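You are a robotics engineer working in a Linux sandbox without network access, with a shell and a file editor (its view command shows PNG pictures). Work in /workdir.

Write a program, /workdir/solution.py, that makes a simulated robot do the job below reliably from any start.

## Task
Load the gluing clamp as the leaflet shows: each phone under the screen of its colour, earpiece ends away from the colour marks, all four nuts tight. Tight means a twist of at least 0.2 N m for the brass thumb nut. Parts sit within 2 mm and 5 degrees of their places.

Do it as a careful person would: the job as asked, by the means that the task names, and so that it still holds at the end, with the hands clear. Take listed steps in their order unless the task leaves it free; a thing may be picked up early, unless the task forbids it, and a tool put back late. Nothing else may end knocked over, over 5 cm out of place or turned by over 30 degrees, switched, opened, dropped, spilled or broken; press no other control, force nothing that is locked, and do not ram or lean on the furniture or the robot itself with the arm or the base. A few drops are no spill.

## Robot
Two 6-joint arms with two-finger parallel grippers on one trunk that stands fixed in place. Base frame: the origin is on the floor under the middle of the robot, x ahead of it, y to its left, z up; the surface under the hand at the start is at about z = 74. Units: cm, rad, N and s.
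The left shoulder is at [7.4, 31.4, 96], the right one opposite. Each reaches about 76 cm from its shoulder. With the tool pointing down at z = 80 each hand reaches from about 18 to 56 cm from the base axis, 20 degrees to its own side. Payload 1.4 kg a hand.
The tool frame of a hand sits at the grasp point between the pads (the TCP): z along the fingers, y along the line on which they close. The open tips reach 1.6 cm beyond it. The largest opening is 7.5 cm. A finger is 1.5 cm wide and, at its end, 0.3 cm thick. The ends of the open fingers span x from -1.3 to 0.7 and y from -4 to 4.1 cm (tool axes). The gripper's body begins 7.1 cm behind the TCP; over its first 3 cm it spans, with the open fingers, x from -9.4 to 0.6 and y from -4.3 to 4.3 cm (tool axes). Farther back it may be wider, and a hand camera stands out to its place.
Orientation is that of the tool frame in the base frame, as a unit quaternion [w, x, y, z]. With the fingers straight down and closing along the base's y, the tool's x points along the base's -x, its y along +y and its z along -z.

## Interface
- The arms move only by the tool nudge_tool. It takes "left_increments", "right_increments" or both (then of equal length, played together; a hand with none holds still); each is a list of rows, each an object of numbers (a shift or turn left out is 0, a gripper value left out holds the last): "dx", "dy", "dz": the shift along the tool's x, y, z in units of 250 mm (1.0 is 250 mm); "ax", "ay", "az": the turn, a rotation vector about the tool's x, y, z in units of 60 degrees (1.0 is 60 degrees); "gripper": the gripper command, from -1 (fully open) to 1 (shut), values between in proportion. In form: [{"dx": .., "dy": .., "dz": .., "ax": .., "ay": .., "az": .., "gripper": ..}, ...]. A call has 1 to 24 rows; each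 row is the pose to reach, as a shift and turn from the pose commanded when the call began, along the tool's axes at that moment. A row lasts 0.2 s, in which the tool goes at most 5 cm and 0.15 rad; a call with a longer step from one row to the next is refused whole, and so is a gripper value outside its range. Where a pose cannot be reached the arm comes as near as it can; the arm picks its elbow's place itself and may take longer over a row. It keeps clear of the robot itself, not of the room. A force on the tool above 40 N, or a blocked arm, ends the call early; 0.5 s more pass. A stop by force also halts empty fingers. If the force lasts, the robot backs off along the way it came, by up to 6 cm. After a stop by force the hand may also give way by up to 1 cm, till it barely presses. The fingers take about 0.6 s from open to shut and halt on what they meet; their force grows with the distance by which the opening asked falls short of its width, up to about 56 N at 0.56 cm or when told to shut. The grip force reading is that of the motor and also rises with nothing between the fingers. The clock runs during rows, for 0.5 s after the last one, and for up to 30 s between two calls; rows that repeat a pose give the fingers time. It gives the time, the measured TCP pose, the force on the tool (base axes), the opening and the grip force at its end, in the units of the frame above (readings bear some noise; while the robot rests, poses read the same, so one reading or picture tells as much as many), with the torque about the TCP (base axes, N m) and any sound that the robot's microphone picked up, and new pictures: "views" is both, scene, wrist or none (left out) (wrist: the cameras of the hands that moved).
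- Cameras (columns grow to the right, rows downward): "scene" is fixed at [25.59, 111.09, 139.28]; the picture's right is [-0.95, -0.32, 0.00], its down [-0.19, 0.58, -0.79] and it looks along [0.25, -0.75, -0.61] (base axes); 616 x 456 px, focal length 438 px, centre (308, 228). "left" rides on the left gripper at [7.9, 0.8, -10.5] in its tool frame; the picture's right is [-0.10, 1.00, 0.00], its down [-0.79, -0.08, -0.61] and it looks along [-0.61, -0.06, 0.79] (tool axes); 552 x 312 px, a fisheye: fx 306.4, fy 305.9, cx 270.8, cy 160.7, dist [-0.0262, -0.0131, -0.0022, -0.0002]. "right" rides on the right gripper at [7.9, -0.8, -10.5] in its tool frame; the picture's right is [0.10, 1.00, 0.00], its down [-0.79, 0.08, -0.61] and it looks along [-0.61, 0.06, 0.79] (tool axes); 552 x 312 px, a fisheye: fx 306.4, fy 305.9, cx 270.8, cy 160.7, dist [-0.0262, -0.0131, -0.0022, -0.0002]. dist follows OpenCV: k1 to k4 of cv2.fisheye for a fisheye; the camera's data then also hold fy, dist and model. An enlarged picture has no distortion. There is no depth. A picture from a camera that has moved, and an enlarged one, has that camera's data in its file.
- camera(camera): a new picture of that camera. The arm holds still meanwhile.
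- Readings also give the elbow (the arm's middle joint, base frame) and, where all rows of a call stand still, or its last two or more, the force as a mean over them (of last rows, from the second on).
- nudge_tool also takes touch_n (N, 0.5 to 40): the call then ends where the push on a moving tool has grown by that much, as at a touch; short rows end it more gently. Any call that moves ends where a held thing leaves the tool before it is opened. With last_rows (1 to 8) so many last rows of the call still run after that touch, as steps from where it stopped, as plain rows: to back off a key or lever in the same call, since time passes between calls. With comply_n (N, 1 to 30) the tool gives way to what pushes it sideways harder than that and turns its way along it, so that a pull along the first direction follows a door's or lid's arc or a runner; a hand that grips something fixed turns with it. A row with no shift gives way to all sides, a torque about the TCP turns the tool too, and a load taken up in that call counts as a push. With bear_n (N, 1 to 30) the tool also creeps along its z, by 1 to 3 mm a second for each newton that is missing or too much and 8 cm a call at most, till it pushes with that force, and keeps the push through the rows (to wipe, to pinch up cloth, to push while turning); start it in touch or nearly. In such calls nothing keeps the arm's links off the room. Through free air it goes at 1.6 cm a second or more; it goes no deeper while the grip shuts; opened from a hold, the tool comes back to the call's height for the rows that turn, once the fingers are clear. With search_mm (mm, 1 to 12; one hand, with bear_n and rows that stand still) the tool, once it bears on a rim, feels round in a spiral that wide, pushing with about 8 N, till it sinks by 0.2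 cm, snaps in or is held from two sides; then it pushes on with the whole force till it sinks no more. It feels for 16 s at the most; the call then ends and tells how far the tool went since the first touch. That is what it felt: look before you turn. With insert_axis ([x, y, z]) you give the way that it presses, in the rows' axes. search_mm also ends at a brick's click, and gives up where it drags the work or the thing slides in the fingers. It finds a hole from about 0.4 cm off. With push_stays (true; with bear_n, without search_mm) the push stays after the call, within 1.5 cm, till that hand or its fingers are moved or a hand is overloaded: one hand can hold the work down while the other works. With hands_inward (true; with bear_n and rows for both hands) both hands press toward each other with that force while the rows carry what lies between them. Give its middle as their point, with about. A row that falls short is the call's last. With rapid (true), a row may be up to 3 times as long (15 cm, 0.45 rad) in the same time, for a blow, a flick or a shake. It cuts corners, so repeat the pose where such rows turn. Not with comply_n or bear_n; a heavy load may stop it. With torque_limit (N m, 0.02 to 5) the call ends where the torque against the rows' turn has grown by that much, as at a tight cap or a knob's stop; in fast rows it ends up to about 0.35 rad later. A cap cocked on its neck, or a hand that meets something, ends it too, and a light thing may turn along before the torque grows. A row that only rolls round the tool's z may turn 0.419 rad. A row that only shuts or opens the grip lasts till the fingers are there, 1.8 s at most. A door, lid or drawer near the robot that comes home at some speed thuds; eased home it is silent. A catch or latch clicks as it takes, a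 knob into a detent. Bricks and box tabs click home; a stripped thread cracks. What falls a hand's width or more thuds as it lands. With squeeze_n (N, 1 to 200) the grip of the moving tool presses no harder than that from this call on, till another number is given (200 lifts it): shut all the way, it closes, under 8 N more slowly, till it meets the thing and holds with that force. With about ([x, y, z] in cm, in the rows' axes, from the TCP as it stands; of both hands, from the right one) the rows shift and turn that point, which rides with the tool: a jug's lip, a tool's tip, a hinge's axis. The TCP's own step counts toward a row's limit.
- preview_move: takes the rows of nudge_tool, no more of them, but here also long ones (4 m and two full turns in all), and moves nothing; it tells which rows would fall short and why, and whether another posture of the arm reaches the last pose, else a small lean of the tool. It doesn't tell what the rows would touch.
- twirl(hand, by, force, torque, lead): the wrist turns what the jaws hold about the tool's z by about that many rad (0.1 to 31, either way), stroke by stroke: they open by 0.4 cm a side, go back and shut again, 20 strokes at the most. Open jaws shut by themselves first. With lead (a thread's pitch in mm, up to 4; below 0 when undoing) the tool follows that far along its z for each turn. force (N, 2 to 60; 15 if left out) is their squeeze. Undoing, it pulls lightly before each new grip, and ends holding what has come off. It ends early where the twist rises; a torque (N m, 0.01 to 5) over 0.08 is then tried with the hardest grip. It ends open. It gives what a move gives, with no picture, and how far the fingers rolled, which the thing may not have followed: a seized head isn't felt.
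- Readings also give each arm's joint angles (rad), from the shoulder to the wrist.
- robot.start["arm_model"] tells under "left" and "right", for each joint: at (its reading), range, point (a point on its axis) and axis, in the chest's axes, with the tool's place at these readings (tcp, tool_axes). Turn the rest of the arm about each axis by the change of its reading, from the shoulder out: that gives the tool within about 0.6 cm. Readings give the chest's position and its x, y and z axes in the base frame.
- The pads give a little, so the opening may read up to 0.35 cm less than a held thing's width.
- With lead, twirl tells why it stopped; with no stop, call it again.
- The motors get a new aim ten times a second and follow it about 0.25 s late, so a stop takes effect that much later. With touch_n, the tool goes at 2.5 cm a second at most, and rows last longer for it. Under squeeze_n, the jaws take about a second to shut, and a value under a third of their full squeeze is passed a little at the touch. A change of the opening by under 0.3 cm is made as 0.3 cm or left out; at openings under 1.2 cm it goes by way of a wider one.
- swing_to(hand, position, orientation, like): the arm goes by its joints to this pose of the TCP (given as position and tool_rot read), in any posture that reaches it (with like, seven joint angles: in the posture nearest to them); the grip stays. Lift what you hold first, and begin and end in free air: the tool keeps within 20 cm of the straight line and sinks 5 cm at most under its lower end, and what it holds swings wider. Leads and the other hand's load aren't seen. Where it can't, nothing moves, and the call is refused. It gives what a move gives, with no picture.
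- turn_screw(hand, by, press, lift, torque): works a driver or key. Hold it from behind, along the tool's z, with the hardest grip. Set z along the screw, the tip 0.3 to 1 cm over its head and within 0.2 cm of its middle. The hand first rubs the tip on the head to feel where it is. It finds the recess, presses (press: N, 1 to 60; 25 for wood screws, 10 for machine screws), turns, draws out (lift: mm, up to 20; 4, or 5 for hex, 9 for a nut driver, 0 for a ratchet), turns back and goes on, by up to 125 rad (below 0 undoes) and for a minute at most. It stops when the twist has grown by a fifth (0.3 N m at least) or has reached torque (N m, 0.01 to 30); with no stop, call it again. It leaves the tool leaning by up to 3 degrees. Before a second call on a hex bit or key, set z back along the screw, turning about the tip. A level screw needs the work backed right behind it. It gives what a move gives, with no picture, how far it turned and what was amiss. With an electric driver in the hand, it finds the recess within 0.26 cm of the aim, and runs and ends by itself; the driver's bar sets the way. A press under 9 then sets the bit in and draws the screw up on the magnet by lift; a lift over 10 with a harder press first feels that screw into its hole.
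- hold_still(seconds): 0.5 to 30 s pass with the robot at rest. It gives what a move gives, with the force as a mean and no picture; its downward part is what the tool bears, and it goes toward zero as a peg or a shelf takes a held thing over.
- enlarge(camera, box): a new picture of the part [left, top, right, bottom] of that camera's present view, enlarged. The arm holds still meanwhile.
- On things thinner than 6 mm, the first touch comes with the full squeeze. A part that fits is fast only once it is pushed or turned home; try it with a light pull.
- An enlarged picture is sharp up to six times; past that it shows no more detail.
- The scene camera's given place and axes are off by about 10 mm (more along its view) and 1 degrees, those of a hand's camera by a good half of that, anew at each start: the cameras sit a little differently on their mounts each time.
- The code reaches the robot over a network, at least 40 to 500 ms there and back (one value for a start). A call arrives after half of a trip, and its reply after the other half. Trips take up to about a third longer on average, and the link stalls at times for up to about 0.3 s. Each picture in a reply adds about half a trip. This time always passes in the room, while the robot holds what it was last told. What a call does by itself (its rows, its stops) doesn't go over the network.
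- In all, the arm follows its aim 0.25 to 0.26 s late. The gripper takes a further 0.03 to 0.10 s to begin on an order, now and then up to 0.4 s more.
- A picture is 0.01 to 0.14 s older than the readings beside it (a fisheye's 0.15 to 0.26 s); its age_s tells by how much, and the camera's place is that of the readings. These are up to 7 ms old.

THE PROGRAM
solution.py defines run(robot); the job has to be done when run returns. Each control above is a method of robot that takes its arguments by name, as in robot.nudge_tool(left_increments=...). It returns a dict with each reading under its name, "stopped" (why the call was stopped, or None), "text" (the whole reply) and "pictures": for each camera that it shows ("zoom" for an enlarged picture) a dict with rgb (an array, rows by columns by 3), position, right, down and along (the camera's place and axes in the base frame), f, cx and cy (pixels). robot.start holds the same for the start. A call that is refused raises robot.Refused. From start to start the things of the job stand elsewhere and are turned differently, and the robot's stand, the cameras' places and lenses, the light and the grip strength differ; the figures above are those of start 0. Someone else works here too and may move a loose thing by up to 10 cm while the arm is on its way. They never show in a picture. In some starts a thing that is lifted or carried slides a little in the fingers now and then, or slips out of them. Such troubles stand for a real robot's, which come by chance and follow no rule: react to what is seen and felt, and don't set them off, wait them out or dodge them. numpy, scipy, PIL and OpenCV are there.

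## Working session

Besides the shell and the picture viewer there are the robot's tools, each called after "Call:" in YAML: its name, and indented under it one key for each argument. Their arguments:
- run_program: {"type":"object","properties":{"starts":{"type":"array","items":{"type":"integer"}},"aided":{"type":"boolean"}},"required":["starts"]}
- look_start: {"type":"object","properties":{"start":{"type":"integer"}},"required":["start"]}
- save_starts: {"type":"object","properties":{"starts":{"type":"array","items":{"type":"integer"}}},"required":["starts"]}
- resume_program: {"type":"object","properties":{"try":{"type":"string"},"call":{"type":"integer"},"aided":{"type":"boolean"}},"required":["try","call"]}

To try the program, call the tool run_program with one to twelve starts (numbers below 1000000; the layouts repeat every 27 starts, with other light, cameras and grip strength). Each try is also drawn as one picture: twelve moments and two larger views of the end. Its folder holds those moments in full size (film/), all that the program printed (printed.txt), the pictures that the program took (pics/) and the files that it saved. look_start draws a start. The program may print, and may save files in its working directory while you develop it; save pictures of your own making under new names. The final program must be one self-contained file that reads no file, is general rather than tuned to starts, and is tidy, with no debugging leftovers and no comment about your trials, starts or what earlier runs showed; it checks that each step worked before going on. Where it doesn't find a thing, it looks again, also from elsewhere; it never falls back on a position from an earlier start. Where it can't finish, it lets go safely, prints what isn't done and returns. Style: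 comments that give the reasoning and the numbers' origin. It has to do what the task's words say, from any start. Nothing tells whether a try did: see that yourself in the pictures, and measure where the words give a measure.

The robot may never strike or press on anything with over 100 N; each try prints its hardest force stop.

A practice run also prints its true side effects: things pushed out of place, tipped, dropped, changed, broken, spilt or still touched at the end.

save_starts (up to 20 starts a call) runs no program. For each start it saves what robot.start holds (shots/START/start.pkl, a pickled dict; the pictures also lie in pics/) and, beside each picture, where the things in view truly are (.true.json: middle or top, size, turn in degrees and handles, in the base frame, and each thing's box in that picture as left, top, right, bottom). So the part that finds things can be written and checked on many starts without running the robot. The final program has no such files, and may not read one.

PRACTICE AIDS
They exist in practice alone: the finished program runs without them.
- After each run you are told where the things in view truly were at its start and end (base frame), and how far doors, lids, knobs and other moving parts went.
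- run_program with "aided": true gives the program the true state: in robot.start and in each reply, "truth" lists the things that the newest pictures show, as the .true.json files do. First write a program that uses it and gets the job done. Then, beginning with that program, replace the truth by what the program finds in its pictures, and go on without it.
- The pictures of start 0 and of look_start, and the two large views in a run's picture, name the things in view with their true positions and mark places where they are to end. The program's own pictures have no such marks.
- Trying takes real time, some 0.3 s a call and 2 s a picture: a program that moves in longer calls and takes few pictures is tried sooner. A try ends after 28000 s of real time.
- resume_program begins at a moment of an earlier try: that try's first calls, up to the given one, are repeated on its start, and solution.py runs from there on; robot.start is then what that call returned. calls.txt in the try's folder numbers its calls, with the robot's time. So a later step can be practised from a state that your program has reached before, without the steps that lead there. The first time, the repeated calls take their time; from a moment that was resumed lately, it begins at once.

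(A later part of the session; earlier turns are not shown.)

```bash
cd /workdir; cat src/50_arm*
```

```text
class Trouble(Exception):
    """A step did not work out."""


def tool_axes(yaw, tilt=0.0, lean=0.0):
    """Fingers down, the camera looking along `yaw`; `tilt` swings the tips that way, `lean` to its left."""
    return turn(z=yaw) @ turn(y=-tilt) @ turn(x=lean) @ turn(y=np.pi)


class Arm:
    """Commands an arm in joint space, since its friction and its errors are those of the joints."""

    # Measured friction, in degrees of command: a sliding joint trails by LAG, and a resting one
    # begins to move under a pulse of one row of KICK. Both are corrected as the arm is used.
    LAG = np.array([0.35, 1.5, 1.1, 0.8, 0.6, 0.8]) * DEG
    KICK = np.array([1.2, 3.2, 1.6, 1.2, 1.25, 1.3]) * DEG
    STIFFNESS = np.array([80, 80, 80, 10, 10, 10])  # N m for each rad that a joint is held back

    def __init__(self, robot, side):
        self.robot, self.side, self.chain = robot, side, Chain(robot.start, side)
        self.lag, self.kick = np.array([self.LAG] * 2), np.array([self.KICK] * 2)
        self.errors, self.aim, self.mat = np.zeros(15), None, None
        self.take(robot.start)
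        # The mount as the robot takes it to be, and as measured against the fingers.
        self.mount = self.given_mount = inv(self.T) @ camera_pose(robot.start['pictures'][side])

    def take(self, reply):
        """The readings of the angles are good to 0.0006 rad; those of the position, to 0.01 cm, refine them."""
        self.reply, self.opening = reply, reply[self.side + '_opening']
        q, (w, x, y, z) = self.chain.angles(reply[self.side + '_joint angles']), reply[self.side + '_tool_rot']
        read = pose(reply[self.side + '_position'], Rotation.from_quat((x, y, z, w)).as_matrix())
        weights = np.repeat((0.0006 / 0.01, 1), 3)
        J, miss = self.chain.jacobian(q) * weights[:, None], gap(self.chain.forward(q), read) * weights
        self.q = q + np.linalg.solve(J.T @ J + np.eye(6), J.T @ miss)

    # The readings' errors: an offset at each joint, sag at the three pitch joints that grows with
    # the hand's distance from them, and a small turn and shift of the hand.
    def bend(self, q, errors):
        out = self.chain.pivots(q).imag
        return errors[:6] + np.r_[0, errors[6:9] * (out[3] - out[:3]) / 30, 0, 0]

    def true(self, q, errors=None):
        errors = self.errors if errors is None else errors
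        return self.chain.forward(q + self.bend(q, errors)) @ pose(errors[12:], rot(errors[9:12]))

    def solve(self, T):
        q = self.chain.inverse(T @ inv(pose(self.errors[12:], rot(self.errors[9:12]))))
        return q - self.bend(q - self.errors[:6], self.errors)

    @property
    def T(self):
        return self.true(self.q)

    def slack(self, q):
        """How far the joints are from their ends, less room to command past the friction, in rad.

        The elbow keeps a bend of 0.3 rad, which costs only 0.6 cm of reach.
        """
        straight = -np.angle(self.chain.links[1] / self.chain.links[0])
        return min((q - self.chain.low).min() - 0.04, (self.chain.high - q).min() - 0.04, q[2] - straight - 0.3)

    def reaches(self, T):
        return self.slack(self.solve(T)) > 0

    def within_reach(self, T):
        """The pose, drawn toward the arm's base as far as it has to be."""
        inward = unit((self.chain.base - T[:3, 3]) * (1, 1, 0))
        return next((P for P in (shift(*d * inward) @ T for d in np.arange(0, 20, 0.5)) if self.reaches(P)), T)

    def polar(self, azimuth, radius, z, yaw=0, tilt=0):
        """A pose about the arm's base; angles are in degrees, toward the robot's middle."""
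        inward = -np.sign(self.chain.base[1]) * DEG
        return (pose(self.chain.base) @ turn(z=inward * azimuth) @ shift(radius, 0, z)
                @ tool_axes(inward * yaw, tilt * DEG))

    def bearing(self, point):
        x, y = (point - self.chain.base)[:2]
        return np.arctan2(y, x)

    def view(self, point, distance, yaw, tilt=0.0):
        """A pose that shows the point in the free part of the picture, 0.2 rad above the fingertips."""
        axes = tool_axes(yaw, tilt)
        return self.within_reach(pose(point) @ axes @ pose(-apply(self.mount, distance * unit(np.array([0, -0.2, 1])))))

    def sync(self):
        """Rows count from the commanded pose, which is unknown after a stop; this sets it anew."""
        T = self.chain.forward(self.q)
        self.aim, (x, y, z, w) = self.q, Rotation.from_matrix(T[:3, :3]).as_quat()
        with suppress(self.robot.Refused):
            self.take(self.robot.swing_to(hand=self.side, position=T[:3, 3].tolist(), orientation=[w, x, y, z]))

    def row(self, aim):
        step = inv(self.chain.forward(self.aim)) @ self.chain.forward(aim)
        values = np.r_[step[:3, 3] / 25, rotvec(step[:3, :3]) / (60 * DEG)].tolist()
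        return dict(zip(('dx', 'dy', 'dz', 'ax', 'ay', 'az'), values))

    def play(self, aims, opening=None, **options):
        """One row for each set of joint angles, or more where a step would be too long."""
        if self.aim is None:
            self.sync()
        steps = [self.aim]
        for aim in np.clip(aims, self.chain.low + 0.005, self.chain.high - 0.005):
            d = gap(self.chain.forward(steps[-1]), self.chain.forward(aim))
            steps += list(np.linspace(steps[-1], aim, int(max(norm(d[:3]) / 4.5, norm(d[3:]) / 0.14)) + 2)[1:])
        jaws = {} if opening is None else {'gripper': float(np.clip(1 - opening / 3.75, -1, 1))}
        for first in range(1, len(steps), 24):
            part = steps[first:first + 24]
            rows = [{**self.row(aim), **jaws} for aim in part]
            self.take(self.robot.nudge_tool(**{self.side + '_increments': rows}, **options))
            fault = self.reply['stopped'] or [text for key, text in self.reply.items() if 'out of reach' in key]
            self.aim = None if fault else part[-1]
            if fault:
                raise Trouble(f'the {self.side} arm stopped: {fault}')

    def path(self, a, b, speed):
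        """Rows from a to b: the TCP goes straight, eased at both ends, and turns as the joints would."""
        A, B = self.true(a), self.true(b)
        swing = np.abs(b - a)
        n = int(1.5 * max(norm(B[:3, 3] - A[:3, 3]) / speed, norm(swing[[0, 4, 5]]) / 0.14,
                          abs((b - a)[1:4].sum()) / 0.14)) + 2
        rows = []
        for t in (1 - np.cos(np.pi * np.arange(1, n) / n)) / 2:
            T = self.true(a + t * (b - a))
            q = self.solve(pose(A[:3, 3] + t * (B - A)[:3, 3], T[:3, :3]))
            rows.append(q if self.slack(q) > -0.1 else a + t * (b - a))
        return rows + [b]

    def lead(self, rows):
        """Adds the lag to each joint in the sense in which it last turned; also gives the last senses."""
        aims, mark, sense = [], self.q, np.zeros(6)
        for q in rows:
            turned = np.abs(q - mark) > 0.1 * DEG
            sense, mark = np.where(turned, np.sign(q - mark), sense), np.where(turned, q, mark)
            aims.append(q + sense * self.lag[(sense > 0).astype(int), range(6)])
        return aims, sense

    def rows_through(self, goals, speed):
        rows = [self.q]
        for goal in goals:
            q = self.solve(goal)
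            if self.slack(q) < -0.12:
                raise Trouble(f'the {self.side} arm does not reach {goal[:3, 3].round(1)}')
            rows += self.path(rows[-1], q, speed)
        return rows[1:]

    def follow(self, rows, **options):
        """Runs through the joint angles and comes to rest."""
        track = np.array([self.q, *rows])
        aims, sense = self.lead(rows)
        self.play(aims + aims[-1:] * 2, **options)
        # A joint that ends on a long turn in one sense shows its lag in that sense.
        for j in np.flatnonzero(sense * (track[-1] - track[-4:][0]) > 2 * DEG):
            self.lag[int(sense[j] > 0), j] += 0.25 * np.clip(sense[j] * (track[-1] - self.q)[j], -0.5 * DEG, 0.5 * DEG)

    def go(self, *goals, speed=4.0, **options):
        """Moves through the poses at up to `speed` cm a row."""
        rows = self.rows_through(goals, speed)
        try:
            self.follow(rows, **options)
        except Trouble:
            # A row on the way that fell short of the robot's own body does no harm if the goal is reached.
            if self.reply['stopped']:
                raise
            self.follow(self.rows_through(goals[-1:], speed), **options)
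        note('go', self.side, rows[-1], 'miss', (self.q - rows[-1]) / DEG, gap(goals[-1], self.T)[:3])  # dev

    def pulse(self, turns):
        """Turns joints by less than their friction: a pulse moves one by about half its excess."""
        before, sense = self.q, np.sign(turns)
        which = (sense > 0).astype(int), range(6)
        self.play([before + sense * self.kick[which] + turns / 0.55, before, before])
        short = sense * (turns - (self.q - before))
        stuck = sense * (self.q - before) < 0.04 * DEG
        self.kick[which] += np.where(stuck & (sense != 0), 0.12 * DEG, np.clip(0.6 * short, -0.15 * DEG, 0.1 * DEG))
        self.kick = self.kick.clip(0.6 * self.KICK, 1.5 * self.KICK)
        note('pulse', turns / DEG, (self.q - before) / DEG)  # dev

    def turns_to(self, held, goal):
        """Turns of the shoulder and the wrist that give a frame on the tool the goal's place and heading."""
        T, joints, turns = self.T @ held, [1, 3, 4, 5], np.zeros(6)
        J = np.array([gap(T, self.true(self.q + d) @ held) for d in 1e-4 * np.eye(6)[joints]]).T / 1e-4
        turns[joints] = np.linalg.solve(J[[0, 1, 2, 5]], gap(T, goal)[[0, 1, 2, 5]])
        return turns

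    def trim(self, held, goal, within):
        """Sets the wrist so that the shoulder alone will land the frame `within` cm of the goal.

        Tells whether the wrist had to move.
        """
        target = self.q + self.turns_to(held, goal)
        for count in range(5):
            # The levers, in cm, by which the wrist's joints move the ends of a part.
            turns = (target - self.q) * (np.abs(target - self.q) * (0, 0, 0, 30, 24, 12) > within)
            if not turns.any():
                break
            self.pulse(turns.clip(-3 * DEG, 3 * DEG))
        return count > 0

    def shoulder_turn(self, depth):
        return 0.01 * depth / (self.T - self.true(self.q + (0, 0.01, 0, 0, 0, 0)))[2, 3]

    def lower(self, depth):
        """Sinks by the shoulder alone, a little past the depth: the soft arm then presses with 1 to 3 N."""
        # From rest, the shoulder needs 0.8 degrees more than its lag to set off.
        push = max(self.shoulder_turn(depth) + 0.3 * DEG, 0.9 * DEG) + self.lag[1, 1]
        before = self.T  # dev
        self.play(self.q + np.outer((0.5, 0.7, 0.85, 1, 1, 1), (0, push, 0, 0, 0, 0)))
        note('lower', depth, push / DEG, gap(before, self.T), self.reply[self.side + '_ft_force'])  # dev

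    def lower_further(self, depth):
        """While its command still leads, the shoulder follows in steps as small as 0.3 degrees."""
        self.play([self.aim + (0, self.shoulder_turn(depth), 0, 0, 0, 0)] * 2)

    def rise(self, height):
        """Lifts by the shoulder alone, which drags nothing and leaves the wrist as it was set."""
        pull = max(self.shoulder_turn(height), 0.9 * DEG) + self.lag[0, 1]
        self.play(self.q - np.outer((0.6, 1, 1, 1), (0, pull, 0, 0, 0, 0)))

    def relax(self):
        """Takes back the lead, so that the arm neither presses nor springs when a load goes."""
        self.play([self.q])

    def grip(self, opening, squeeze=200):
        self.play([self.q if self.aim is None else self.aim], opening, squeeze_n=squeeze)

    def look(self, box=None):
        if box is None:
            reply, name = self.robot.camera(camera=self.side), self.side
        else:
            reply, name = self.robot.enlarge(camera=self.side, box=[int(v) for v in box]), 'zoom'
        picture = Picture(reply['pictures'][name])
        picture.arm, picture.q, picture.opening = self, self.q, self.opening
        picture.n = LOG and LOG.n  # dev
        return self.locate(picture)

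    def settle_in(self, pictures):
        """Takes the white balance from the mat, and the camera's place from the fingers in its view."""
        self.mat, fingers = mat_colour(pictures), make_fingers(self.opening)
        for picture in pictures:
            picture.T, picture.hand = self.given_mount, []
        found = max((fit(pictures, fingers, shift(x, y), 0.4, (0.5, 0.5, 0.008, 0.008))
                     for x, y in grid(-0.9, 0.9, -0.9, 0.9, 0.45)), key=lambda s: s.share)
        note('fingers', self.side, found.share, gap(np.eye(4), found.T))  # dev
        if found.share > 0.5:
            self.mount = inv(found.T) @ self.given_mount

    def locate(self, picture):
        """Gives a picture its camera's pose by the errors as now known."""
        T = self.true(picture.q)
        picture.T, picture.mat = T @ self.mount, self.mat
        picture.hand = [(body, T) for body in finger_bodies(picture.opening)]
        return picture
```

```bash
cd /workdir; cat src/60_bench*
```

```text
# ---------------------------------------------------------------- the bench

# Spreads of a guess, as `fit` takes them.
LOOSE = (2.0, 2.0, 0.08, 0.1)  # at an unknown height
LYING = (1.0, 0.3, 0.03, 0.1)  # on the mat, or where it was last seen
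LEVEL = (0.5, 0.01, 0.002, 0.05)  # flat on a known support


class Thing:
    def __init__(self, shape, T):
        self.shape, self.T = shape, T
        self.seat = None  # its pose in the bed's frame, once it is in place
        self.followed = False  # whether it has had a look of its own

    def covers(self, points, margin=0.0):
        return (np.abs(apply(inv(self.T), points)[..., :2]) < self.shape.half + margin).all(-1)

    def overlaps(self, other):
        return self.covers(other.T[:3, 3], 0.5) or other.covers(self.T[:3, 3], 0.5)


def like(shape, T, other):
    """Of the poses in which a shape looks the same as at T, the one with the nearest heading to the other."""
    angle = heading(inv(T) @ other)
    return T @ turn(z=angle - wrap(angle, shape.period) if shape.period else angle)


class Bench:
    """Knows where the things are, in one world frame to which both arms are calibrated."""

    # Views over each arm's half of the table, as `Arm.polar` takes them, and others for a second look.
    SWEEP = [(-40, 24, 94, 25, -8), (-40, 39, 93, 20, 0), (0, 38, 92, -15, 0),
             (0, 22, 94, 0, -8), (40, 27, 94, -25, -8), (35, 40, 92, -25, 0)]
    SECOND_SWEEP = [(-55, 34, 95, 0, 0), (-45, 44, 90, 10, 10), (-25, 45, 90, 0, 10), (-20, 30, 92, -40, -5),
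                    (-15, 26, 90, 70, 0), (20, 30, 92, 45, -5), (20, 45, 90, 0, 10), (50, 42, 92, 10, 0)]

    def __init__(self, robot):
        self.robot = robot
        self.left, self.right = self.arms = Arm(robot, 'left'), Arm(robot, 'right')
        self.level = 74.0  # the table's height as the task gives it; the calibration refines it
        self.bed, self.things = None, []
        self.stands = []  # where screens have been taken off their stands
        self.random = np.random.default_rng(0)

    def park(self, arm):
        rest = arm.polar(-40, 26, self.level + 21)
        if norm(arm.T[:3, 3] - rest[:3, 3]) > 5:
            arm.go(*self.route(arm, rest))

    def travel(self, arm, goal, **options):
        """Takes an empty hand to the goal over everything; the other arm makes way first."""
        self.park(self.arms[arm is self.left])
        arm.go(*self.route(arm, goal), **options)

    def route(self, arm, goal):
        """A nut on a stud's tip reaches 8.3 cm over the table, and the fingertips 1.8 below the TCP."""
        ends, z = (arm.T, goal), self.level + 11.5
        if norm((goal - arm.T)[:2, 3]) < 2 and norm(gap(*ends)[3:]) < 0.15:
            return [goal]
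        return [arm.within_reach(shift(z=z - T[2, 3]) @ T) for T in ends if T[2, 3] < z - 1] + [goal]

    def tour(self, arm, goals):
        pictures = []
        for goal in goals:
            try:
                self.travel(arm, goal, opening=7.5)
                pictures.append(arm.look())
            except Trouble as trouble:
                print('A view is left out:', trouble)
        return pictures

    def circle_round(self, arm, point):
        """Views that turn each joint differently, so that their errors can be told apart."""
        return self.tour(arm, [arm.view(point, distance, arm.bearing(point) + yaw * DEG, tilt * DEG)
                               for distance, yaw, tilt in ((23, -55, 0), (27, -20, 25), (21, 0, 0), (23, 55, 0))])

    def detect(self, picture, shapes, fallen=False, trust=LYING):
        """The things of these shapes that the picture shows; of two in one place the likelier counts."""
        x, y, _ = picture.ground((270, 110), self.level)
        found, trust = [], LOOSE if fallen else trust
        for shape in shapes:
            for height in self.level + shape.top + np.array((-0.5, 1.3, 3.2) if fallen else (0,)):
                for T in picture.candidates(shape, shift(x, y, height), 28, COUNT.get(shape, 1) + 2):
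                    seen = picture.sight(shape, T, 0.6, trust)
                    if seen.colour > 0.6:
                        seen = self.other_ways(picture, shape, seen, trust, leaning=fallen)
                    if seen.merit > 0.76 and seen.share > 0.55 and seen.cover > 0.55 and seen.count > 20:
                        found.append((Thing(shape, seen.T), seen))
        kept = []
        for thing, seen in sorted(found, key=lambda f: -f[1].merit):
            if thing.shape is BED or not any(other.shape is not BED and thing.overlaps(other) for other, _ in kept):
                kept.append((thing, seen))
        return kept

    @staticmethod
    def other_ways(picture, shape, seen, trust, others=(), leaning=False):
        """The templates tell neither a screen's ends apart, nor how a thing leans."""
        tries = [seen]
        if shape.kind == 'screen':
            tries.append(picture.sight(shape, seen.T @ turn(z=np.pi), 0.4, trust, others))
        if shape is NUT and seen.share < 0.9:
            middle = seen.T[:3, 3] - (0, 0, 0.3)
            tries += [picture.sight(NUT, pose(middle, rot((*axis, 0))), 0.5, (1.0, 0.3, 0.3, 0.05), others)
                      for axis in np.vstack([circle(0.6, 6), [(0, 0)]])]
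        elif leaning and seen.share < 0.8:
            tries += [picture.sight(shape, T @ turn(*axis), 0.6, (1.0, 1.0, 0.2, 0.1), others)
                      for T in [s.T for s in tries] for axis in circle(0.25, 4)]
        return max(tries, key=lambda s: s.share - 0.05 * slope(s.T))

    def calibrate(self, sightings):
        """Finds the arms' errors under which all views agree on where each landmark lies flat."""
        shapes = list(dict.fromkeys(shape for _, shape, _ in sightings))
        first = {shape: seen.T for _, shape, seen in sorted(sightings, key=lambda s: s[2].merit)}
        # What the error model leaves over is about 0.1 cm and 0.003 rad.
        floor = np.diag([0.1] * 3 + [0.003] * 3) ** 2
        # From afar a screen's ends may be mixed up; it is symmetric enough to serve all the same.
        terms = [(self.arms.index(p.arm), p.q, shapes.index(shape),
                  inv(p.arm.true(p.q)) @ like(PLATEN if shape.kind == 'screen' else shape, seen.T, first[shape]),
                  np.linalg.inv(np.linalg.cholesky(4 * seen.spread + floor))) for p, shape, seen in sightings]
        spreads = np.tile([0.04] * 6 + [0.012] * 3 + [0.008] * 3 + [0.25] * 3, 2)

        def misses(x):
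            errors, places = x[:30].reshape(2, 15), x[31:].reshape(-1, 3)
            marks = [flat(u, v, x[30] + shape.top, yaw) for shape, (u, v, yaw) in zip(shapes, places)]
            out = np.array([W @ gap(marks[k], self.arms[i].true(q, errors[i]) @ T) for i, q, k, T, W in terms])
            # A landmark that was mistaken or moved must not pull the rest.
            out /= (1 + (out ** 2).sum(1, keepdims=True) / 12) ** 0.4
            return np.r_[out.ravel(), x[:30] / spreads, (x[30] - 74.0) / 0.3]
        start = np.r_[self.left.errors, self.right.errors, self.level,
                      np.ravel([(*first[shape][:2, 3], heading(first[shape])) for shape in shapes])]
        x = least_squares(misses, start, x_scale='jac', max_nfev=30, ftol=1e-4).x
        self.left.errors, self.right.errors, self.level = x[:15], x[15:30], x[30]
        note('calibrated', x[30], '\n', x[:12] / DEG, x[12:15], '\n', x[15:27] / DEG, x[27:30], '\n', norm(misses(x)[:-31].reshape(-1, 6)))  # dev
        return {shape: flat(u, v, x[30] + shape.top, yaw) for shape, (u, v, yaw) in zip(shapes, x[31:].reshape(-1, 3))}

    def landmarks(self, pictures):
        """Sightings of the things that there is only one of."""
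        shapes = [BED, *PHONE.values(), *SCREEN.values()]
        return [(picture, thing.shape, seen) for picture in pictures
                for thing, seen in self.detect(picture.arm.locate(picture), shapes, trust=LOOSE)
                if seen.share > 0.7 and seen.merit > 0.82]

    def survey(self):
        pictures, sightings = [], []
        for arm in (self.right, self.left):
            taken = self.tour(arm, [arm.polar(*view) for view in self.SWEEP])
            arm.settle_in(taken)
            found = self.landmarks(taken)
            if len(found) < 3 or not any(shape is BED for _, shape, _ in sightings + found) and arm is self.left:
                more = self.tour(arm, [arm.polar(*view) for view in self.SECOND_SWEEP])
                taken, found = taken + more, found + self.landmarks(more)
            # The left arm loads the bed, so it is calibrated there; the right one at the screens.
            near = [seen.T[:3, 3] for _, shape, seen in found if shape.kind == ('bed', 'screen')[arm is self.right]]
            more = self.circle_round(arm, np.median(near, axis=0)) if near else []
            pictures, sightings = pictures + taken + more, sightings + found + self.landmarks(more)
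        if not any(shape is BED for _, shape, _ in sightings):
            raise Trouble('the clamp bed was not found')
        self.bed = Thing(BED, self.calibrate(sightings)[BED])
        clues = self.clues(pictures, COUNT)
        self.take_stock(clues)
        for arm in (self.left, self.right):
            if self.missing(COUNT):
                clues += self.clues(self.tour(arm, [arm.polar(*view) for view in self.SECOND_SWEEP]), COUNT)
                self.take_stock(clues)

    def missing(self, shapes):
        """The shapes of which too few are known, and those that they could be taken for."""
        kinds = {shape.kind for shape in shapes if sum(t.shape is shape for t in self.things) < COUNT[shape]}
        return [shape for shape in COUNT if shape.kind in kinds]

    def mistaken(self, picture, thing, seen):
        """Whether a known part of much the same size explains the picture in this place as well."""
        return any(picture.sight(t.shape, t.T, 0.4, LYING).merit > seen.merit - 0.03 for t in self.things
                   if t.shape.kind != thing.shape.kind and {t.shape, thing.shape}.isdisjoint((BAR, NUT))
                   and t.overlaps(thing))

    def clues(self, pictures, shapes, fallen=False):
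        """Sightings of loose things. One that has fallen may lie beside the mat, on another or on the bed."""
        found = []
        for picture in pictures:
            for thing, seen in self.detect(picture.arm.locate(picture), shapes, fallen):
                u, v, _ = apply(inv(self.bed.T), thing.T[:3, 3])
                # Behind the bed stands the leaflet, with drawings of all the parts.
                if (u < 12 or abs(v) > 24) and -0.8 < thing.T[2, 3] - self.level - thing.shape.thick < 7.5:
                    found += [(thing, seen)] * (not self.mistaken(picture, thing, seen))
        return found

    def enter(self, clues):
        """Enters what two sightings agree on, in place of what they contradict; returns what was seen once."""
        groups = {}
        for thing, seen in sorted(clues, key=lambda c: np.trace(c[1].spread[:3, :3]) / (c[1].merit - 0.7) ** 2):
            same = [t for t in groups if t.shape is thing.shape and norm((t.T - thing.T)[:3, 3]) < 1.3
                    and (t.shape is NUT or abs(wrap(heading(t.T) - heading(thing.T), np.pi)) < 0.3)]
            groups.setdefault((same + [thing])[0], []).append((seen.merit - 0.7) * seen.cover)
        ranked = sorted(groups, key=lambda t: -sum(groups[t]))
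        stock = [thing for thing in self.things if thing.seat is not None]

        def fits(thing):
            # A thing may lie on another, but not in it, nor on one of its own kind.
            return sum(t.shape is thing.shape for t in stock) < COUNT[thing.shape] and not any(
                thing.overlaps(t) and (t.shape.kind == thing.shape.kind or abs((t.T - thing.T)[2, 3]) < 0.25)
                for t in stock)
        for thing in [t for t in ranked if len(groups[t]) > 1] + self.things:
            if fits(thing):
                stock.append(thing)
        self.things = stock
        note('stock', *['\n  %s %s %.0f t%.0f n%d v%.2f' % (t.shape.name, t.T[:3, 3], heading(t.T) / DEG, slope(t.T) / DEG, len(groups[t]), sum(groups[t])) + ' -' * (t not in stock) for t in ranked])  # dev
        return [thing for thing in ranked if fits(thing) and not thing.followed]

    def take_stock(self, clues, fallen=False):
        """Enters the clues; a missing thing that was seen only once gets a look of its own."""
        for _ in range(5):
            leads = self.enter(clues)
            if not leads:
                break
            leads[0].followed = True
            pictures = self.tour(*self.view_of(leads[0].T[:3, 3], 22, self.random.choice((-25, 25))))
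            clues += self.clues(pictures, self.missing([leads[0].shape]), fallen)

    def nearer(self, point):
        return min(self.arms, key=lambda arm: norm((point - arm.chain.base)[:2]))

    def view_of(self, point, distance, yaw):
        """The nearer arm, and a view of the point from that many degrees off its bearing."""
        arm = self.nearer(point)
        return arm, [arm.view(point, distance, arm.bearing(point) + yaw * DEG)]

    def search(self, shapes, near=None):
        """Looks for missing things: round the place where one was last, else over the whole table."""
        if near is None:
            # Each time from other places, since glare may whiten a thing from one side.
            tours = [(arm, [arm.within_reach(arm.polar(*view + self.random.uniform(-1, 1, 5) * (8, 2, 2, 20, 5)))])
                     for sweep in (self.SECOND_SWEEP, self.SWEEP) for arm in self.arms for view in sweep]
        else:
            tours = [self.view_of(near, *view) for view in ((27, 0), (29, 50), (29, -50), (21, 20))]
        clues = []
        for tour in tours:
            if self.missing(shapes):
                clues += self.clues(self.tour(*tour), self.missing(shapes), True)
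                self.take_stock(clues, True)

    def lose(self, thing):
        """Looks for a thing on whatever lies under its last place, and failing that, round about."""
        points = self.obstacles(thing)
        under = points[thing.covers(points) & (points[:, 2] < thing.T[2, 3]), 2]
        thing.T = flat(*thing.T[:2, 3], under.max(initial=self.level + 0.4) + thing.shape.thick, heading(thing.T))
        thing.seat, near, agreed = None, thing.T[:3, 3], 0
        for yaw, radius in ((-20, 6), (20, 1.0)):
            for picture in self.tour(*self.view_of(thing.T[:3, 3], 21, yaw)):
                before, seen = thing.T, self.spot(picture, thing, radius, LOOSE)
                agreed += bool(seen and norm((thing.T - before)[:3, 3]) < radius
                               and not self.mistaken(picture, thing, seen))
        if agreed < 2:
            self.things = [t for t in self.things if t is not thing]
            self.search([thing.shape], near)

    def over(self, thing):
        """The bodies that may hide some of a thing."""
        return [(t.shape.solids[0], t.T) for t in self.things if (t.T - thing.T)[2, 3] > 0.1]

    def spot(self, picture, thing, radius, trust=LYING):
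        """Looks for a thing within the radius of its last place; takes and returns the nearest good match."""
        shape, others, found = thing.shape, self.over(thing), []
        rivals = [t for t in self.things if t is not thing and t.shape.kind == shape.kind]
        yaws = heading(thing.T) + np.arange(-3, 4) * 0.6 / norm(shape.half) if radius < 5 and shape.period else None
        guesses = picture.candidates(shape, shift(*thing.T[:3, 3]), radius, 3, others, yaws)
        for T, reach in [(thing.T, 0.15), (thing.T, 0.5)] + [(T, 0.5) for T in guesses]:
            if any(t.covers(T[:3, 3]) and (t.T - T)[2, 3] > -0.25 for t in rivals):
                continue
            seen = picture.sight(shape, T, reach, trust, others)
            seen = self.other_ways(picture, shape, seen, trust, others, trust is LOOSE)
            note('  spot?', shape.name, seen.share, seen.colour, seen.cover, seen.count, gap(thing.T, seen.T))  # dev
            if seen.share > 0.55 and seen.merit > 0.66 and seen.cover > 0.35 and seen.count > 30:
                found.append(seen)
        seen = max(found, key=lambda s: s.share + s.colour / 2 - 0.01 * norm((s.T - thing.T)[:2, 3]), default=None)
        if seen:
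            shown(picture, shape, seen)  # dev
            note('  spot', shape.name, seen.share, seen.colour, seen.cover, seen.count, gap(thing.T, like(shape, seen.T, thing.T)))  # dev
            thing.T = like(shape, seen.T, thing.T)
        return seen

    def spot_bed(self, picture):
        """Refreshes the bed's pose, and with it those of the things in place on it."""
        others = [(t.shape.solids[0], t.T) for t in self.things]
        seen = picture.sight(BED, self.bed.T, 0.5, (0.5, 0.3, 0.015, 0.03), others)
        if seen.share < 0.7:
            tries = picture.candidates(BED, self.bed.T, 12, 2, others, np.arange(-12, 13) * 0.03)
            tries += [self.bed.T @ shift(u, v) for u, v in circle(0.5, 4)]
            seen = max([seen] + [picture.sight(BED, T, 0.5, (1.0, 0.3, 0.015, 0.05), others) for T in tries],
                       key=lambda s: s.share)
        note('  bed', seen.share, seen.count, gap(self.bed.T, seen.T), np.sqrt(np.diag(seen.spread))[:3])  # dev
        shown(picture, BED, seen)  # dev
        if seen.share < 0.5 or seen.count < 50:
            return False
        self.bed.T = seen.T
        for thing in self.things:
            if thing.seat is not None:
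                thing.T = self.bed.T @ thing.seat
        return True

    def obstacles(self, but):
        """Points on everything that a hand could run into."""
        points = [apply(t.T, t.shape.skin) for t in self.things + [self.bed] if t is not but]
        points += [apply(T, STAND) for T in self.stands]
        # The robot itself, with the room that preview_move asks for: the trunk's front edge and the arms' columns.
        points.append(np.c_[np.full(100, 14.5), np.arange(-50, 50), np.full(100, 83.0)])
        points += [arm.chain.base + prism(circle(8), z, z + 2) for arm in self.arms for z in range(84, 104, 4)]
        return np.vstack(points)
```

```bash
cd /workdir; cat src/70_hands* src/80_nuts*
```

```text
# ---------------------------------------------------------------- moving the parts

TIP = np.array([0.15, 0, 1.8])  # the point between the fingers that meets a table first, in the tool frame
SQUEEZE = {'phone': 20, 'screen': 12, 'pad': 6, 'platen': 20, 'bar': 50, 'nut': 20}
CLOSE_UP = (115, 0, 427, 312)  # the square of the fisheye's picture round the fingers
TILTS = np.array([0, 8, 16, 23, 29, 34, 39]) * DEG  # beyond these the camera sees a flat part almost edge on
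STEEP_TILTS = np.r_[TILTS, 43 * DEG, 47 * DEG]  # at 53 degrees it would be as low as the fingertips


def cost_of(way):
    return way[0]


def lifted(T, height):
    return shift(z=height) @ T


def pinch(depth, along, yaw, tilt):
    """The tool's pose in a part's frame, with the tips that far under its top face and ahead of its middle."""
    return shift(z=-depth) @ turn(z=yaw) @ shift(along) @ tool_axes(0, tilt) @ shift(*-TIP)


def nut_pinch(depth, yaw, tilt):
    """The pads reach 1.3 cm ahead of the tips when upright, and less the more they tilt."""
    return pinch(depth, -0.55 + 0.6 * max(tilt, 0), yaw, tilt)


@lru_cache
def pinches(shape):
    """Ways to hold a part across its width, each with a cost, cheapest first."""
    if shape is NUT:
        ways = [((tilt / 0.7) ** 2, nut_pinch(1.1, yaw, tilt))
                for tilt in np.r_[STEEP_TILTS, -TILTS[1:4]] for yaw in np.arange(0, 360, 15) * DEG]
    elif shape is BAR:
        # Tilted, and held toward its far end, a bar shows the hole in that end between the fingers.
        ways = [(((tilt - 0.4) / 0.25) ** 2 + ((along - 2) / 2) ** 2, pinch(0.9, along, yaw, tilt))
                for tilt in TILTS[2:] for along in range(-1, 5) for yaw in (0, np.pi)]
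    else:
        # A hold a little short of the middle lets the camera see both ends.
        ways = [((tilt / 0.5) ** 2 + ((along + 1.3 - tilt) / 2.4) ** 2, pinch(shape.thick, along, yaw, tilt))
                for tilt in TILTS for along in np.arange(-4.3, 1.8, 0.5) for yaw in (0, np.pi)]
    return sorted(ways, key=cost_of)


def span(shape):
    """The opening to go round a part: little for the wide ones, for there is little room beside the studs."""
    return 2 * shape.half[1] + (1.6 if shape in (BAR, NUT) else 0.9)


class Hands(Bench):
    """Picks parts up and lays them down."""

    def __init__(self, robot):
        super().__init__(robot)
        self.load = None  # the arm, the thing in its hand and where that lay
        self.failures = 0

    def room(self, T, opening, obstacles):
        """The least distance of the hand from the obstacles, but for those that the fingertips may stand on."""
        near = obstacles[norm(obstacles[:, :2] - T[:2, 3]) < 20]
        points, above = apply(inv(T), near), near[:, 2] > apply(T, TIP)[2] + 0.3
        return min(*[body.clearance(points[above]).min(initial=9) for body in finger_bodies(opening)],
                   CAMERA_BODY.clearance(points).min(initial=9),
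                   apply(T, CAMERA_BODY.vertices)[:, 2].min() - self.level - 0.4)

    def pose_cost(self, arm, T, opening, obstacles):
        """How awkward a tool pose is; infinite where it is out of reach or runs into something."""
        slack = arm.slack(arm.solve(lifted(T, 1)))
        room = self.room(T, opening, obstacles) if slack > 0 else -1
        return np.inf if room < -0.15 else 3 * ramp(room, 0.7, -0.15) ** 2 + 1.5 * ramp(slack, 0.3, 0) ** 2

    @staticmethod
    def endings(arm, shape, goal, hold):
        """Poses that serve as well as the goal, each with a cost."""
        if shape is NUT:
            yaw = arm.bearing(goal[:3, 3]) - heading(hold @ turn(y=np.pi))
            return [(abs(by) / 2, flat(*goal[:3, 3], yaw + by)) for by in (0, -0.7, 0.7)]
        # A bar's holes take the studs' tips even when it is rolled, which gains 0.45 cm of reach a degree.
        rolls = np.arange(-20, 21, 2) * DEG if shape is BAR else [0]
        mouth = shift(z=-0.75)
        return [((roll / 0.1) ** 2, goal @ turn(z=yaw) @ mouth @ turn(x=roll) @ inv(mouth))
                for yaw in np.arange(0, 2 * np.pi, shape.period) for roll in sorted(rolls, key=abs)]

    def best_hold(self, arm, thing, start, goal):
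        """The cheapest (cost, hold, end pose) to take a thing from one pose to another, or None."""
        obstacles, opening, best = self.obstacles(thing), span(thing.shape), (np.inf,)
        ground = apply(start, thing.shape.solids[0].vertices)[:, 2].min() - 0.5 * (thing.shape is NUT)
        tips = [TIP + (x, y, 0) for x in (0, -1.1) for y in (-opening / 2, opening / 2)]
        for cost, hold in pinches(thing.shape):
            if cost > best[0]:
                break
            if apply(start @ hold, tips)[:, 2].min() < max(ground, self.level - 0.1) - 0.3:
                continue
            # After failures, chance has a say, so that the same one is not met for ever.
            cost += self.pose_cost(arm, start @ hold, opening, obstacles) + 0.3 * self.failures * self.random.random()
            for extra, T in self.endings(arm, thing.shape, goal, hold):
                total = cost + extra + self.pose_cost(arm, T @ hold, opening, obstacles) if cost + extra < best[0] else np.inf
                if total < best[0]:
                    best = total, hold, T
        return best if best[0] < np.inf else None

    def hover(self, arm, held, goal, height):
        """Comes down onto a height over the goal; from the same side each time, the lag is the same."""
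        T = lifted(goal @ inv(held), height)
        arm.go(*[arm.within_reach(lifted(T, 1.5))] * int((arm.T - T)[2, 3] < 1.2), T, speed=1.5)

    def approach(self, arm, thing, hold):
        """Looks at a thing from over the hold. False where it lies too differently for the plan."""
        planned, back = thing.T, min(1, thing.shape.half[0] / 6)
        self.travel(arm, arm.within_reach(lifted(planned @ hold @ shift(back, 0, -1.5), 3)), opening=span(thing.shape))
        picture = arm.look()
        if not self.spot(picture, thing, 13):
            self.lose(thing)
            raise Trouble(f'the {thing.shape.name} was not where it had been seen')
        d = gap(planned, thing.T)
        return norm(d[:3]) < 1.2 and norm(d[3:]) < (0.25 if thing.shape is NUT else 0.12)

    def pick(self, arm, thing, hold):
        """Returns the thing's pose in the tool frame."""
        shape, back = thing.shape, inv(hold)

        def look():
            before = thing.T
            if not self.spot(arm.look(CLOSE_UP), thing, 1.5) or abs(gap(before, thing.T)[5]) > 0.2:
                raise Trouble(f'the {shape.name} does not lie between the fingers as planned')
            return (arm.T @ back - thing.T)[2, 3]
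        self.hover(arm, back, thing.T, shape.thick + 1.0)
        if look() < shape.thick + 0.2:
            arm.rise(0.8)
        arm.trim(back, thing.T, 0.12)
        # Beside a stand or a nut, the mat does not stop the tips at the right depth.
        aloft = apply(thing.T @ hold, TIP)[2] > self.level + 0.65
        arm.lower((arm.T @ back - thing.T)[2, 3] - 0.2 * aloft)
        height = look()
        for _ in range(3):
            if height > 0.3 * shape.thick:
                arm.lower_further(height)
                height = look()
        note('before grip', slope(hold) / DEG, gap(thing.T @ hold, arm.T))  # dev
        if height > 0.65 * shape.thick:
            raise Trouble(f'the fingers did not get down beside the {shape.name}')
        arm.relax()
        arm.grip(0, SQUEEZE[shape.kind])
        note('gripped', arm.opening, arm.reply[arm.side + '_grip_force'], gap(thing.T @ hold, arm.T))  # dev
        if not self.holds(arm, shape):
            raise Trouble(f'the fingers missed the {shape.name}')
        self.load, held = (arm, thing, thing.T), inv(arm.T) @ thing.T
        held[1, 3] = 0
        self.withdraw(arm, 2.5)
        return self.spot_held(arm, arm.look(CLOSE_UP), thing, held, 0.3)

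    @staticmethod
    def holds(arm, shape):
        """The opening reads up to 0.35 cm less than a held thing's width, and foam gives more."""
        return -(0.9 if shape is PAD else 0.45) < arm.opening - 2 * shape.half[1] < 0.2

    def spot_held(self, arm, picture, thing, held, reach=0.1):
        """Refreshes the pose in the hand: a part may slide along the fingers or tip between them."""
        if not self.holds(arm, thing.shape):
            raise Trouble(f'the {thing.shape.name} has left the fingers')
        shape = make_pad(arm.opening + 0.03) if thing.shape is PAD else thing.shape
        thing.T, trust = arm.T @ held, (0.3, 0.3, 0.05, 0.03)
        seen = picture.sight(shape, thing.T, reach, trust)
        # A bar's long edges fit wherever it has slid to.
        if seen.share < 0.75 or shape is BAR:
            pivot = shift(apply(inv(held), TIP)[0])
            guesses = [thing.T @ pivot @ turn(y=tip) @ inv(pivot) @ shift(u, 0, w)
                       for u in (-1.2, -0.6, -0.25, 0, 0.25, 0.6, 1.2)
                       for w, tip in ((0, 0), (-0.4, 0), (0, -0.25), (0, -0.1), (0, 0.1), (0, 0.25))[:1 if seen.share > 0.75 else 6]]
            other = max((picture.sight(shape, T, 0.3, trust) for T in guesses), key=lambda s: s.share)
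            seen = other if other.share > seen.share + 0.02 else seen
        note('  held', seen.share, seen.colour, seen.count, gap(thing.T, seen.T), np.sqrt(np.diag(seen.spread))[:3])  # dev
        shown(picture, thing.shape, seen)  # dev
        if seen.share < 0.5:
            raise Trouble(f'the {shape.name} is not made out in the fingers')
        thing.T = seen.T
        return inv(arm.T) @ seen.T

    def carry(self, arm, thing, held, goal):
        """As low as clears everything, and by a lane before the bed, so that a slip does no harm."""
        start, obstacles = arm.T @ held, self.obstacles(thing)
        (_, a, _), (_, b, _) = (apply(inv(self.bed.T), T[:3, 3]) for T in (start, goal))
        lane = []
        if thing.shape not in (BAR, NUT) and abs(b) < 16 < abs(a):
            lane = [apply(self.bed.T, (u, v, 0))[:2] for u, v in ((-14, np.sign(a) * 21), (-14, b / 2), (-5, 0.7 * b))]
        for z in max(start[2, 3], goal[2, 3] + 2.3) + np.array([0, 1.5, 3, 4.5, 6, 7.5]):
            stops = [lifted(start, z - start[2, 3])] + [pose((*p, z), goal[:3, :3]) for p in lane + [goal[:2, 3]]]
            stops = [arm.within_reach(T @ inv(held)) for T in stops + [lifted(goal, 2.3)]]
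            way = [arm.true(q) for q in arm.rows_through(stops, 1.5)]
            if all(self.room(T, round(arm.opening, 1), obstacles) > 0.1
                   and thing.shape.solids[0].clearance(apply(inv(T @ held), obstacles)).min() > 0.9 for T in way):
                break
        note('carry at', z)  # dev
        try:
            arm.go(*stops)
        finally:
            thing.T = arm.T @ held

    def release(self, arm, thing):
        arm.grip(span(thing.shape))
        self.load = None

    @staticmethod
    def withdraw(arm, height=4):
        arm.go(arm.within_reach(lifted(arm.T, height)), speed=1.5)

    def set_down(self, arm, thing, held, goal):
        """Lays the held thing down where a few millimetres do not matter."""
        self.carry(arm, thing, held, goal)
        held = self.spot_held(arm, arm.look(CLOSE_UP), thing, held)
        self.hover(arm, held, goal, 1.2)
        arm.trim(held, goal, 0.2)
        arm.lower((arm.T @ held - goal)[2, 3] + 0.15)
        arm.relax()
        thing.T = arm.T @ held
        self.release(arm, thing)
        self.spot(arm.look(CLOSE_UP), thing, 1.5)
        note('set down', gap(goal, thing.T) * [1, 1, 1, 57, 57, 57])  # dev
        self.withdraw(arm)

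    def put(self, arm, thing, held, end, seat):
        """Lands the held thing at `end`, from where it goes to its seat; both are in the bed's frame."""
        shape = thing.shape

        def look():
            nonlocal held
            picture = arm.look(CLOSE_UP)
            held = self.spot_held(arm, picture, thing, held)
            if not (self.spot_bed(picture) or self.spot_bed(arm.look())):
                raise Trouble('the bed is not made out')
            miss = gap(end, inv(self.bed.T) @ thing.T)
            note('miss', miss * [1, 1, 1, 57, 57, 57])  # dev
            return miss
        self.carry(arm, thing, held, self.bed.T @ end)
        look()
        if shape.kind == 'screen':
            # Tips that stand out under a screen meet the phone's rim first; it drops the rest.
            end = lifted(end, max(0, -apply(inv(held), TIP)[2] - shape.thick))
        self.hover(arm, held, self.bed.T @ end, 1.2)
        on_studs, middle = shape in (BAR, NUT), end
        for attempt in range(7):
            # A bar's place along the fingers is the least sure, so it is felt for to either side.
            end = middle @ shift(0.3 * (shape is BAR) * (0, 1, -1, 0, 2, -2, 0)[attempt])
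            miss = look()
            for _ in range(6):
                if miss[2] < 0.45:
                    arm.rise(1.0 - miss[2])
                elif not arm.trim(held, self.bed.T @ end, 0.05):
                    break
                miss = look()
            arm.lower(miss[2] + 0.8 * on_studs)
            miss = look()
            if miss[2] > (-0.45 if on_studs else 0.1) and norm(miss[:2]) < 0.2:
                arm.lower_further(0.4)
                miss = look()
            arm.relax()
            # On the studs' tips a bar or a nut would have stayed higher.
            if miss[2] < -0.45 and norm(miss[:2]) < 0.7 if on_studs else (
                    miss[2] < 0.3 and norm(miss[:2]) < 0.08 + 0.012 * attempt and abs(miss[5]) < 0.02):
                break
            arm.rise(1.0 - miss[2])
        else:
            raise Trouble(f'the {shape.name} does not land in its place')
        if shape is BAR and slope(end) < 0.06:
            arm.go(lifted(arm.T, seat[2, 3] + 0.2 - end[2, 3] - miss[2]), speed=0.7)
        self.release(arm, thing)
        thing.T = self.bed.T @ like(shape, seat, end)
        self.check(arm.look(CLOSE_UP), thing, seat)
        self.withdraw(arm)

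    def check(self, picture, thing, seat, leeway=0.0):
        """Enters a thing as in place or not, as the picture shows it."""
        shape, thing.seat = thing.shape, None
        seen = self.spot(picture, thing, 1.5)
        if not (seen and self.spot_bed(picture)):
            return False
        place = like(shape, inv(self.bed.T) @ thing.T, seat)
        if shape in (BAR, NUT):
            # The studs hold it in place, if only it is down on them.
            side, height, angle = 0.5, 0.35, 0.06 if shape is BAR else 0.15
        else:
            # A nest or a phone's lips leave 0.05 cm of play; the rest may use 0.15 of the 0.2 allowed.
            side, height, angle = 0.15 if shape in (PAD, PLATEN) else 0.11, 0.13, 0.035
            # Seen at a slant, height and distance trade off; a thing that lies flat settles that.
            guess = self.bed.T @ flat(*place[:2, 3], seat[2, 3], heading(place))
            level = picture.sight(shape, guess, 0.3, LEVEL, self.over(thing))
            note('  free', seen.share, level.share, gap(seat, place) * [1, 1, 1, 57, 57, 57])  # dev
            if level.share > seen.share - 0.06:
                place = inv(self.bed.T) @ level.T
        miss = gap(seat, place)
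        note('CHECK', shape.name, leeway, miss * [1, 1, 1, 57, 57, 57])  # dev
        if norm(miss[:2]) < side + leeway and miss[2] < height + leeway and norm(miss[3:]) < angle + leeway / 5:
            thing.seat = place
        return thing.seat is not None

    def drag(self, arm, thing, touch, step):
        """Draws a thing over the mat under the shut fingertips.

        Aimed 1.3 cm too low, the soft wrist presses with 2 to 5 N and trails by about as much.
        """
        arm.grip(0, SQUEEZE['pad'])
        self.travel(arm, lifted(thing.T @ touch, 3))
        self.hover(arm, inv(touch), thing.T, 1.2)
        T = lifted(thing.T @ touch, -1.3)
        arm.go(T, speed=0.7)
        note('pressing', arm.reply[arm.side + '_ft_force'], gap(thing.T @ touch, arm.T))  # dev
        arm.go(shift(*step * (1 + 1.3 / norm(step))) @ T, speed=1.0)
        note('dragged', arm.reply[arm.side + '_ft_force'], gap(thing.T @ touch, arm.T))  # dev
        thing.T = shift(*step) @ thing.T
        arm.rise(1.5)
        self.withdraw(arm)
        arm.grip(7.5)
        if not self.spot(arm.look(), thing, 13):
            self.lose(thing)


# ---------------------------------------------------------------- turning the nuts

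class Nuts(Hands):
    pass
```

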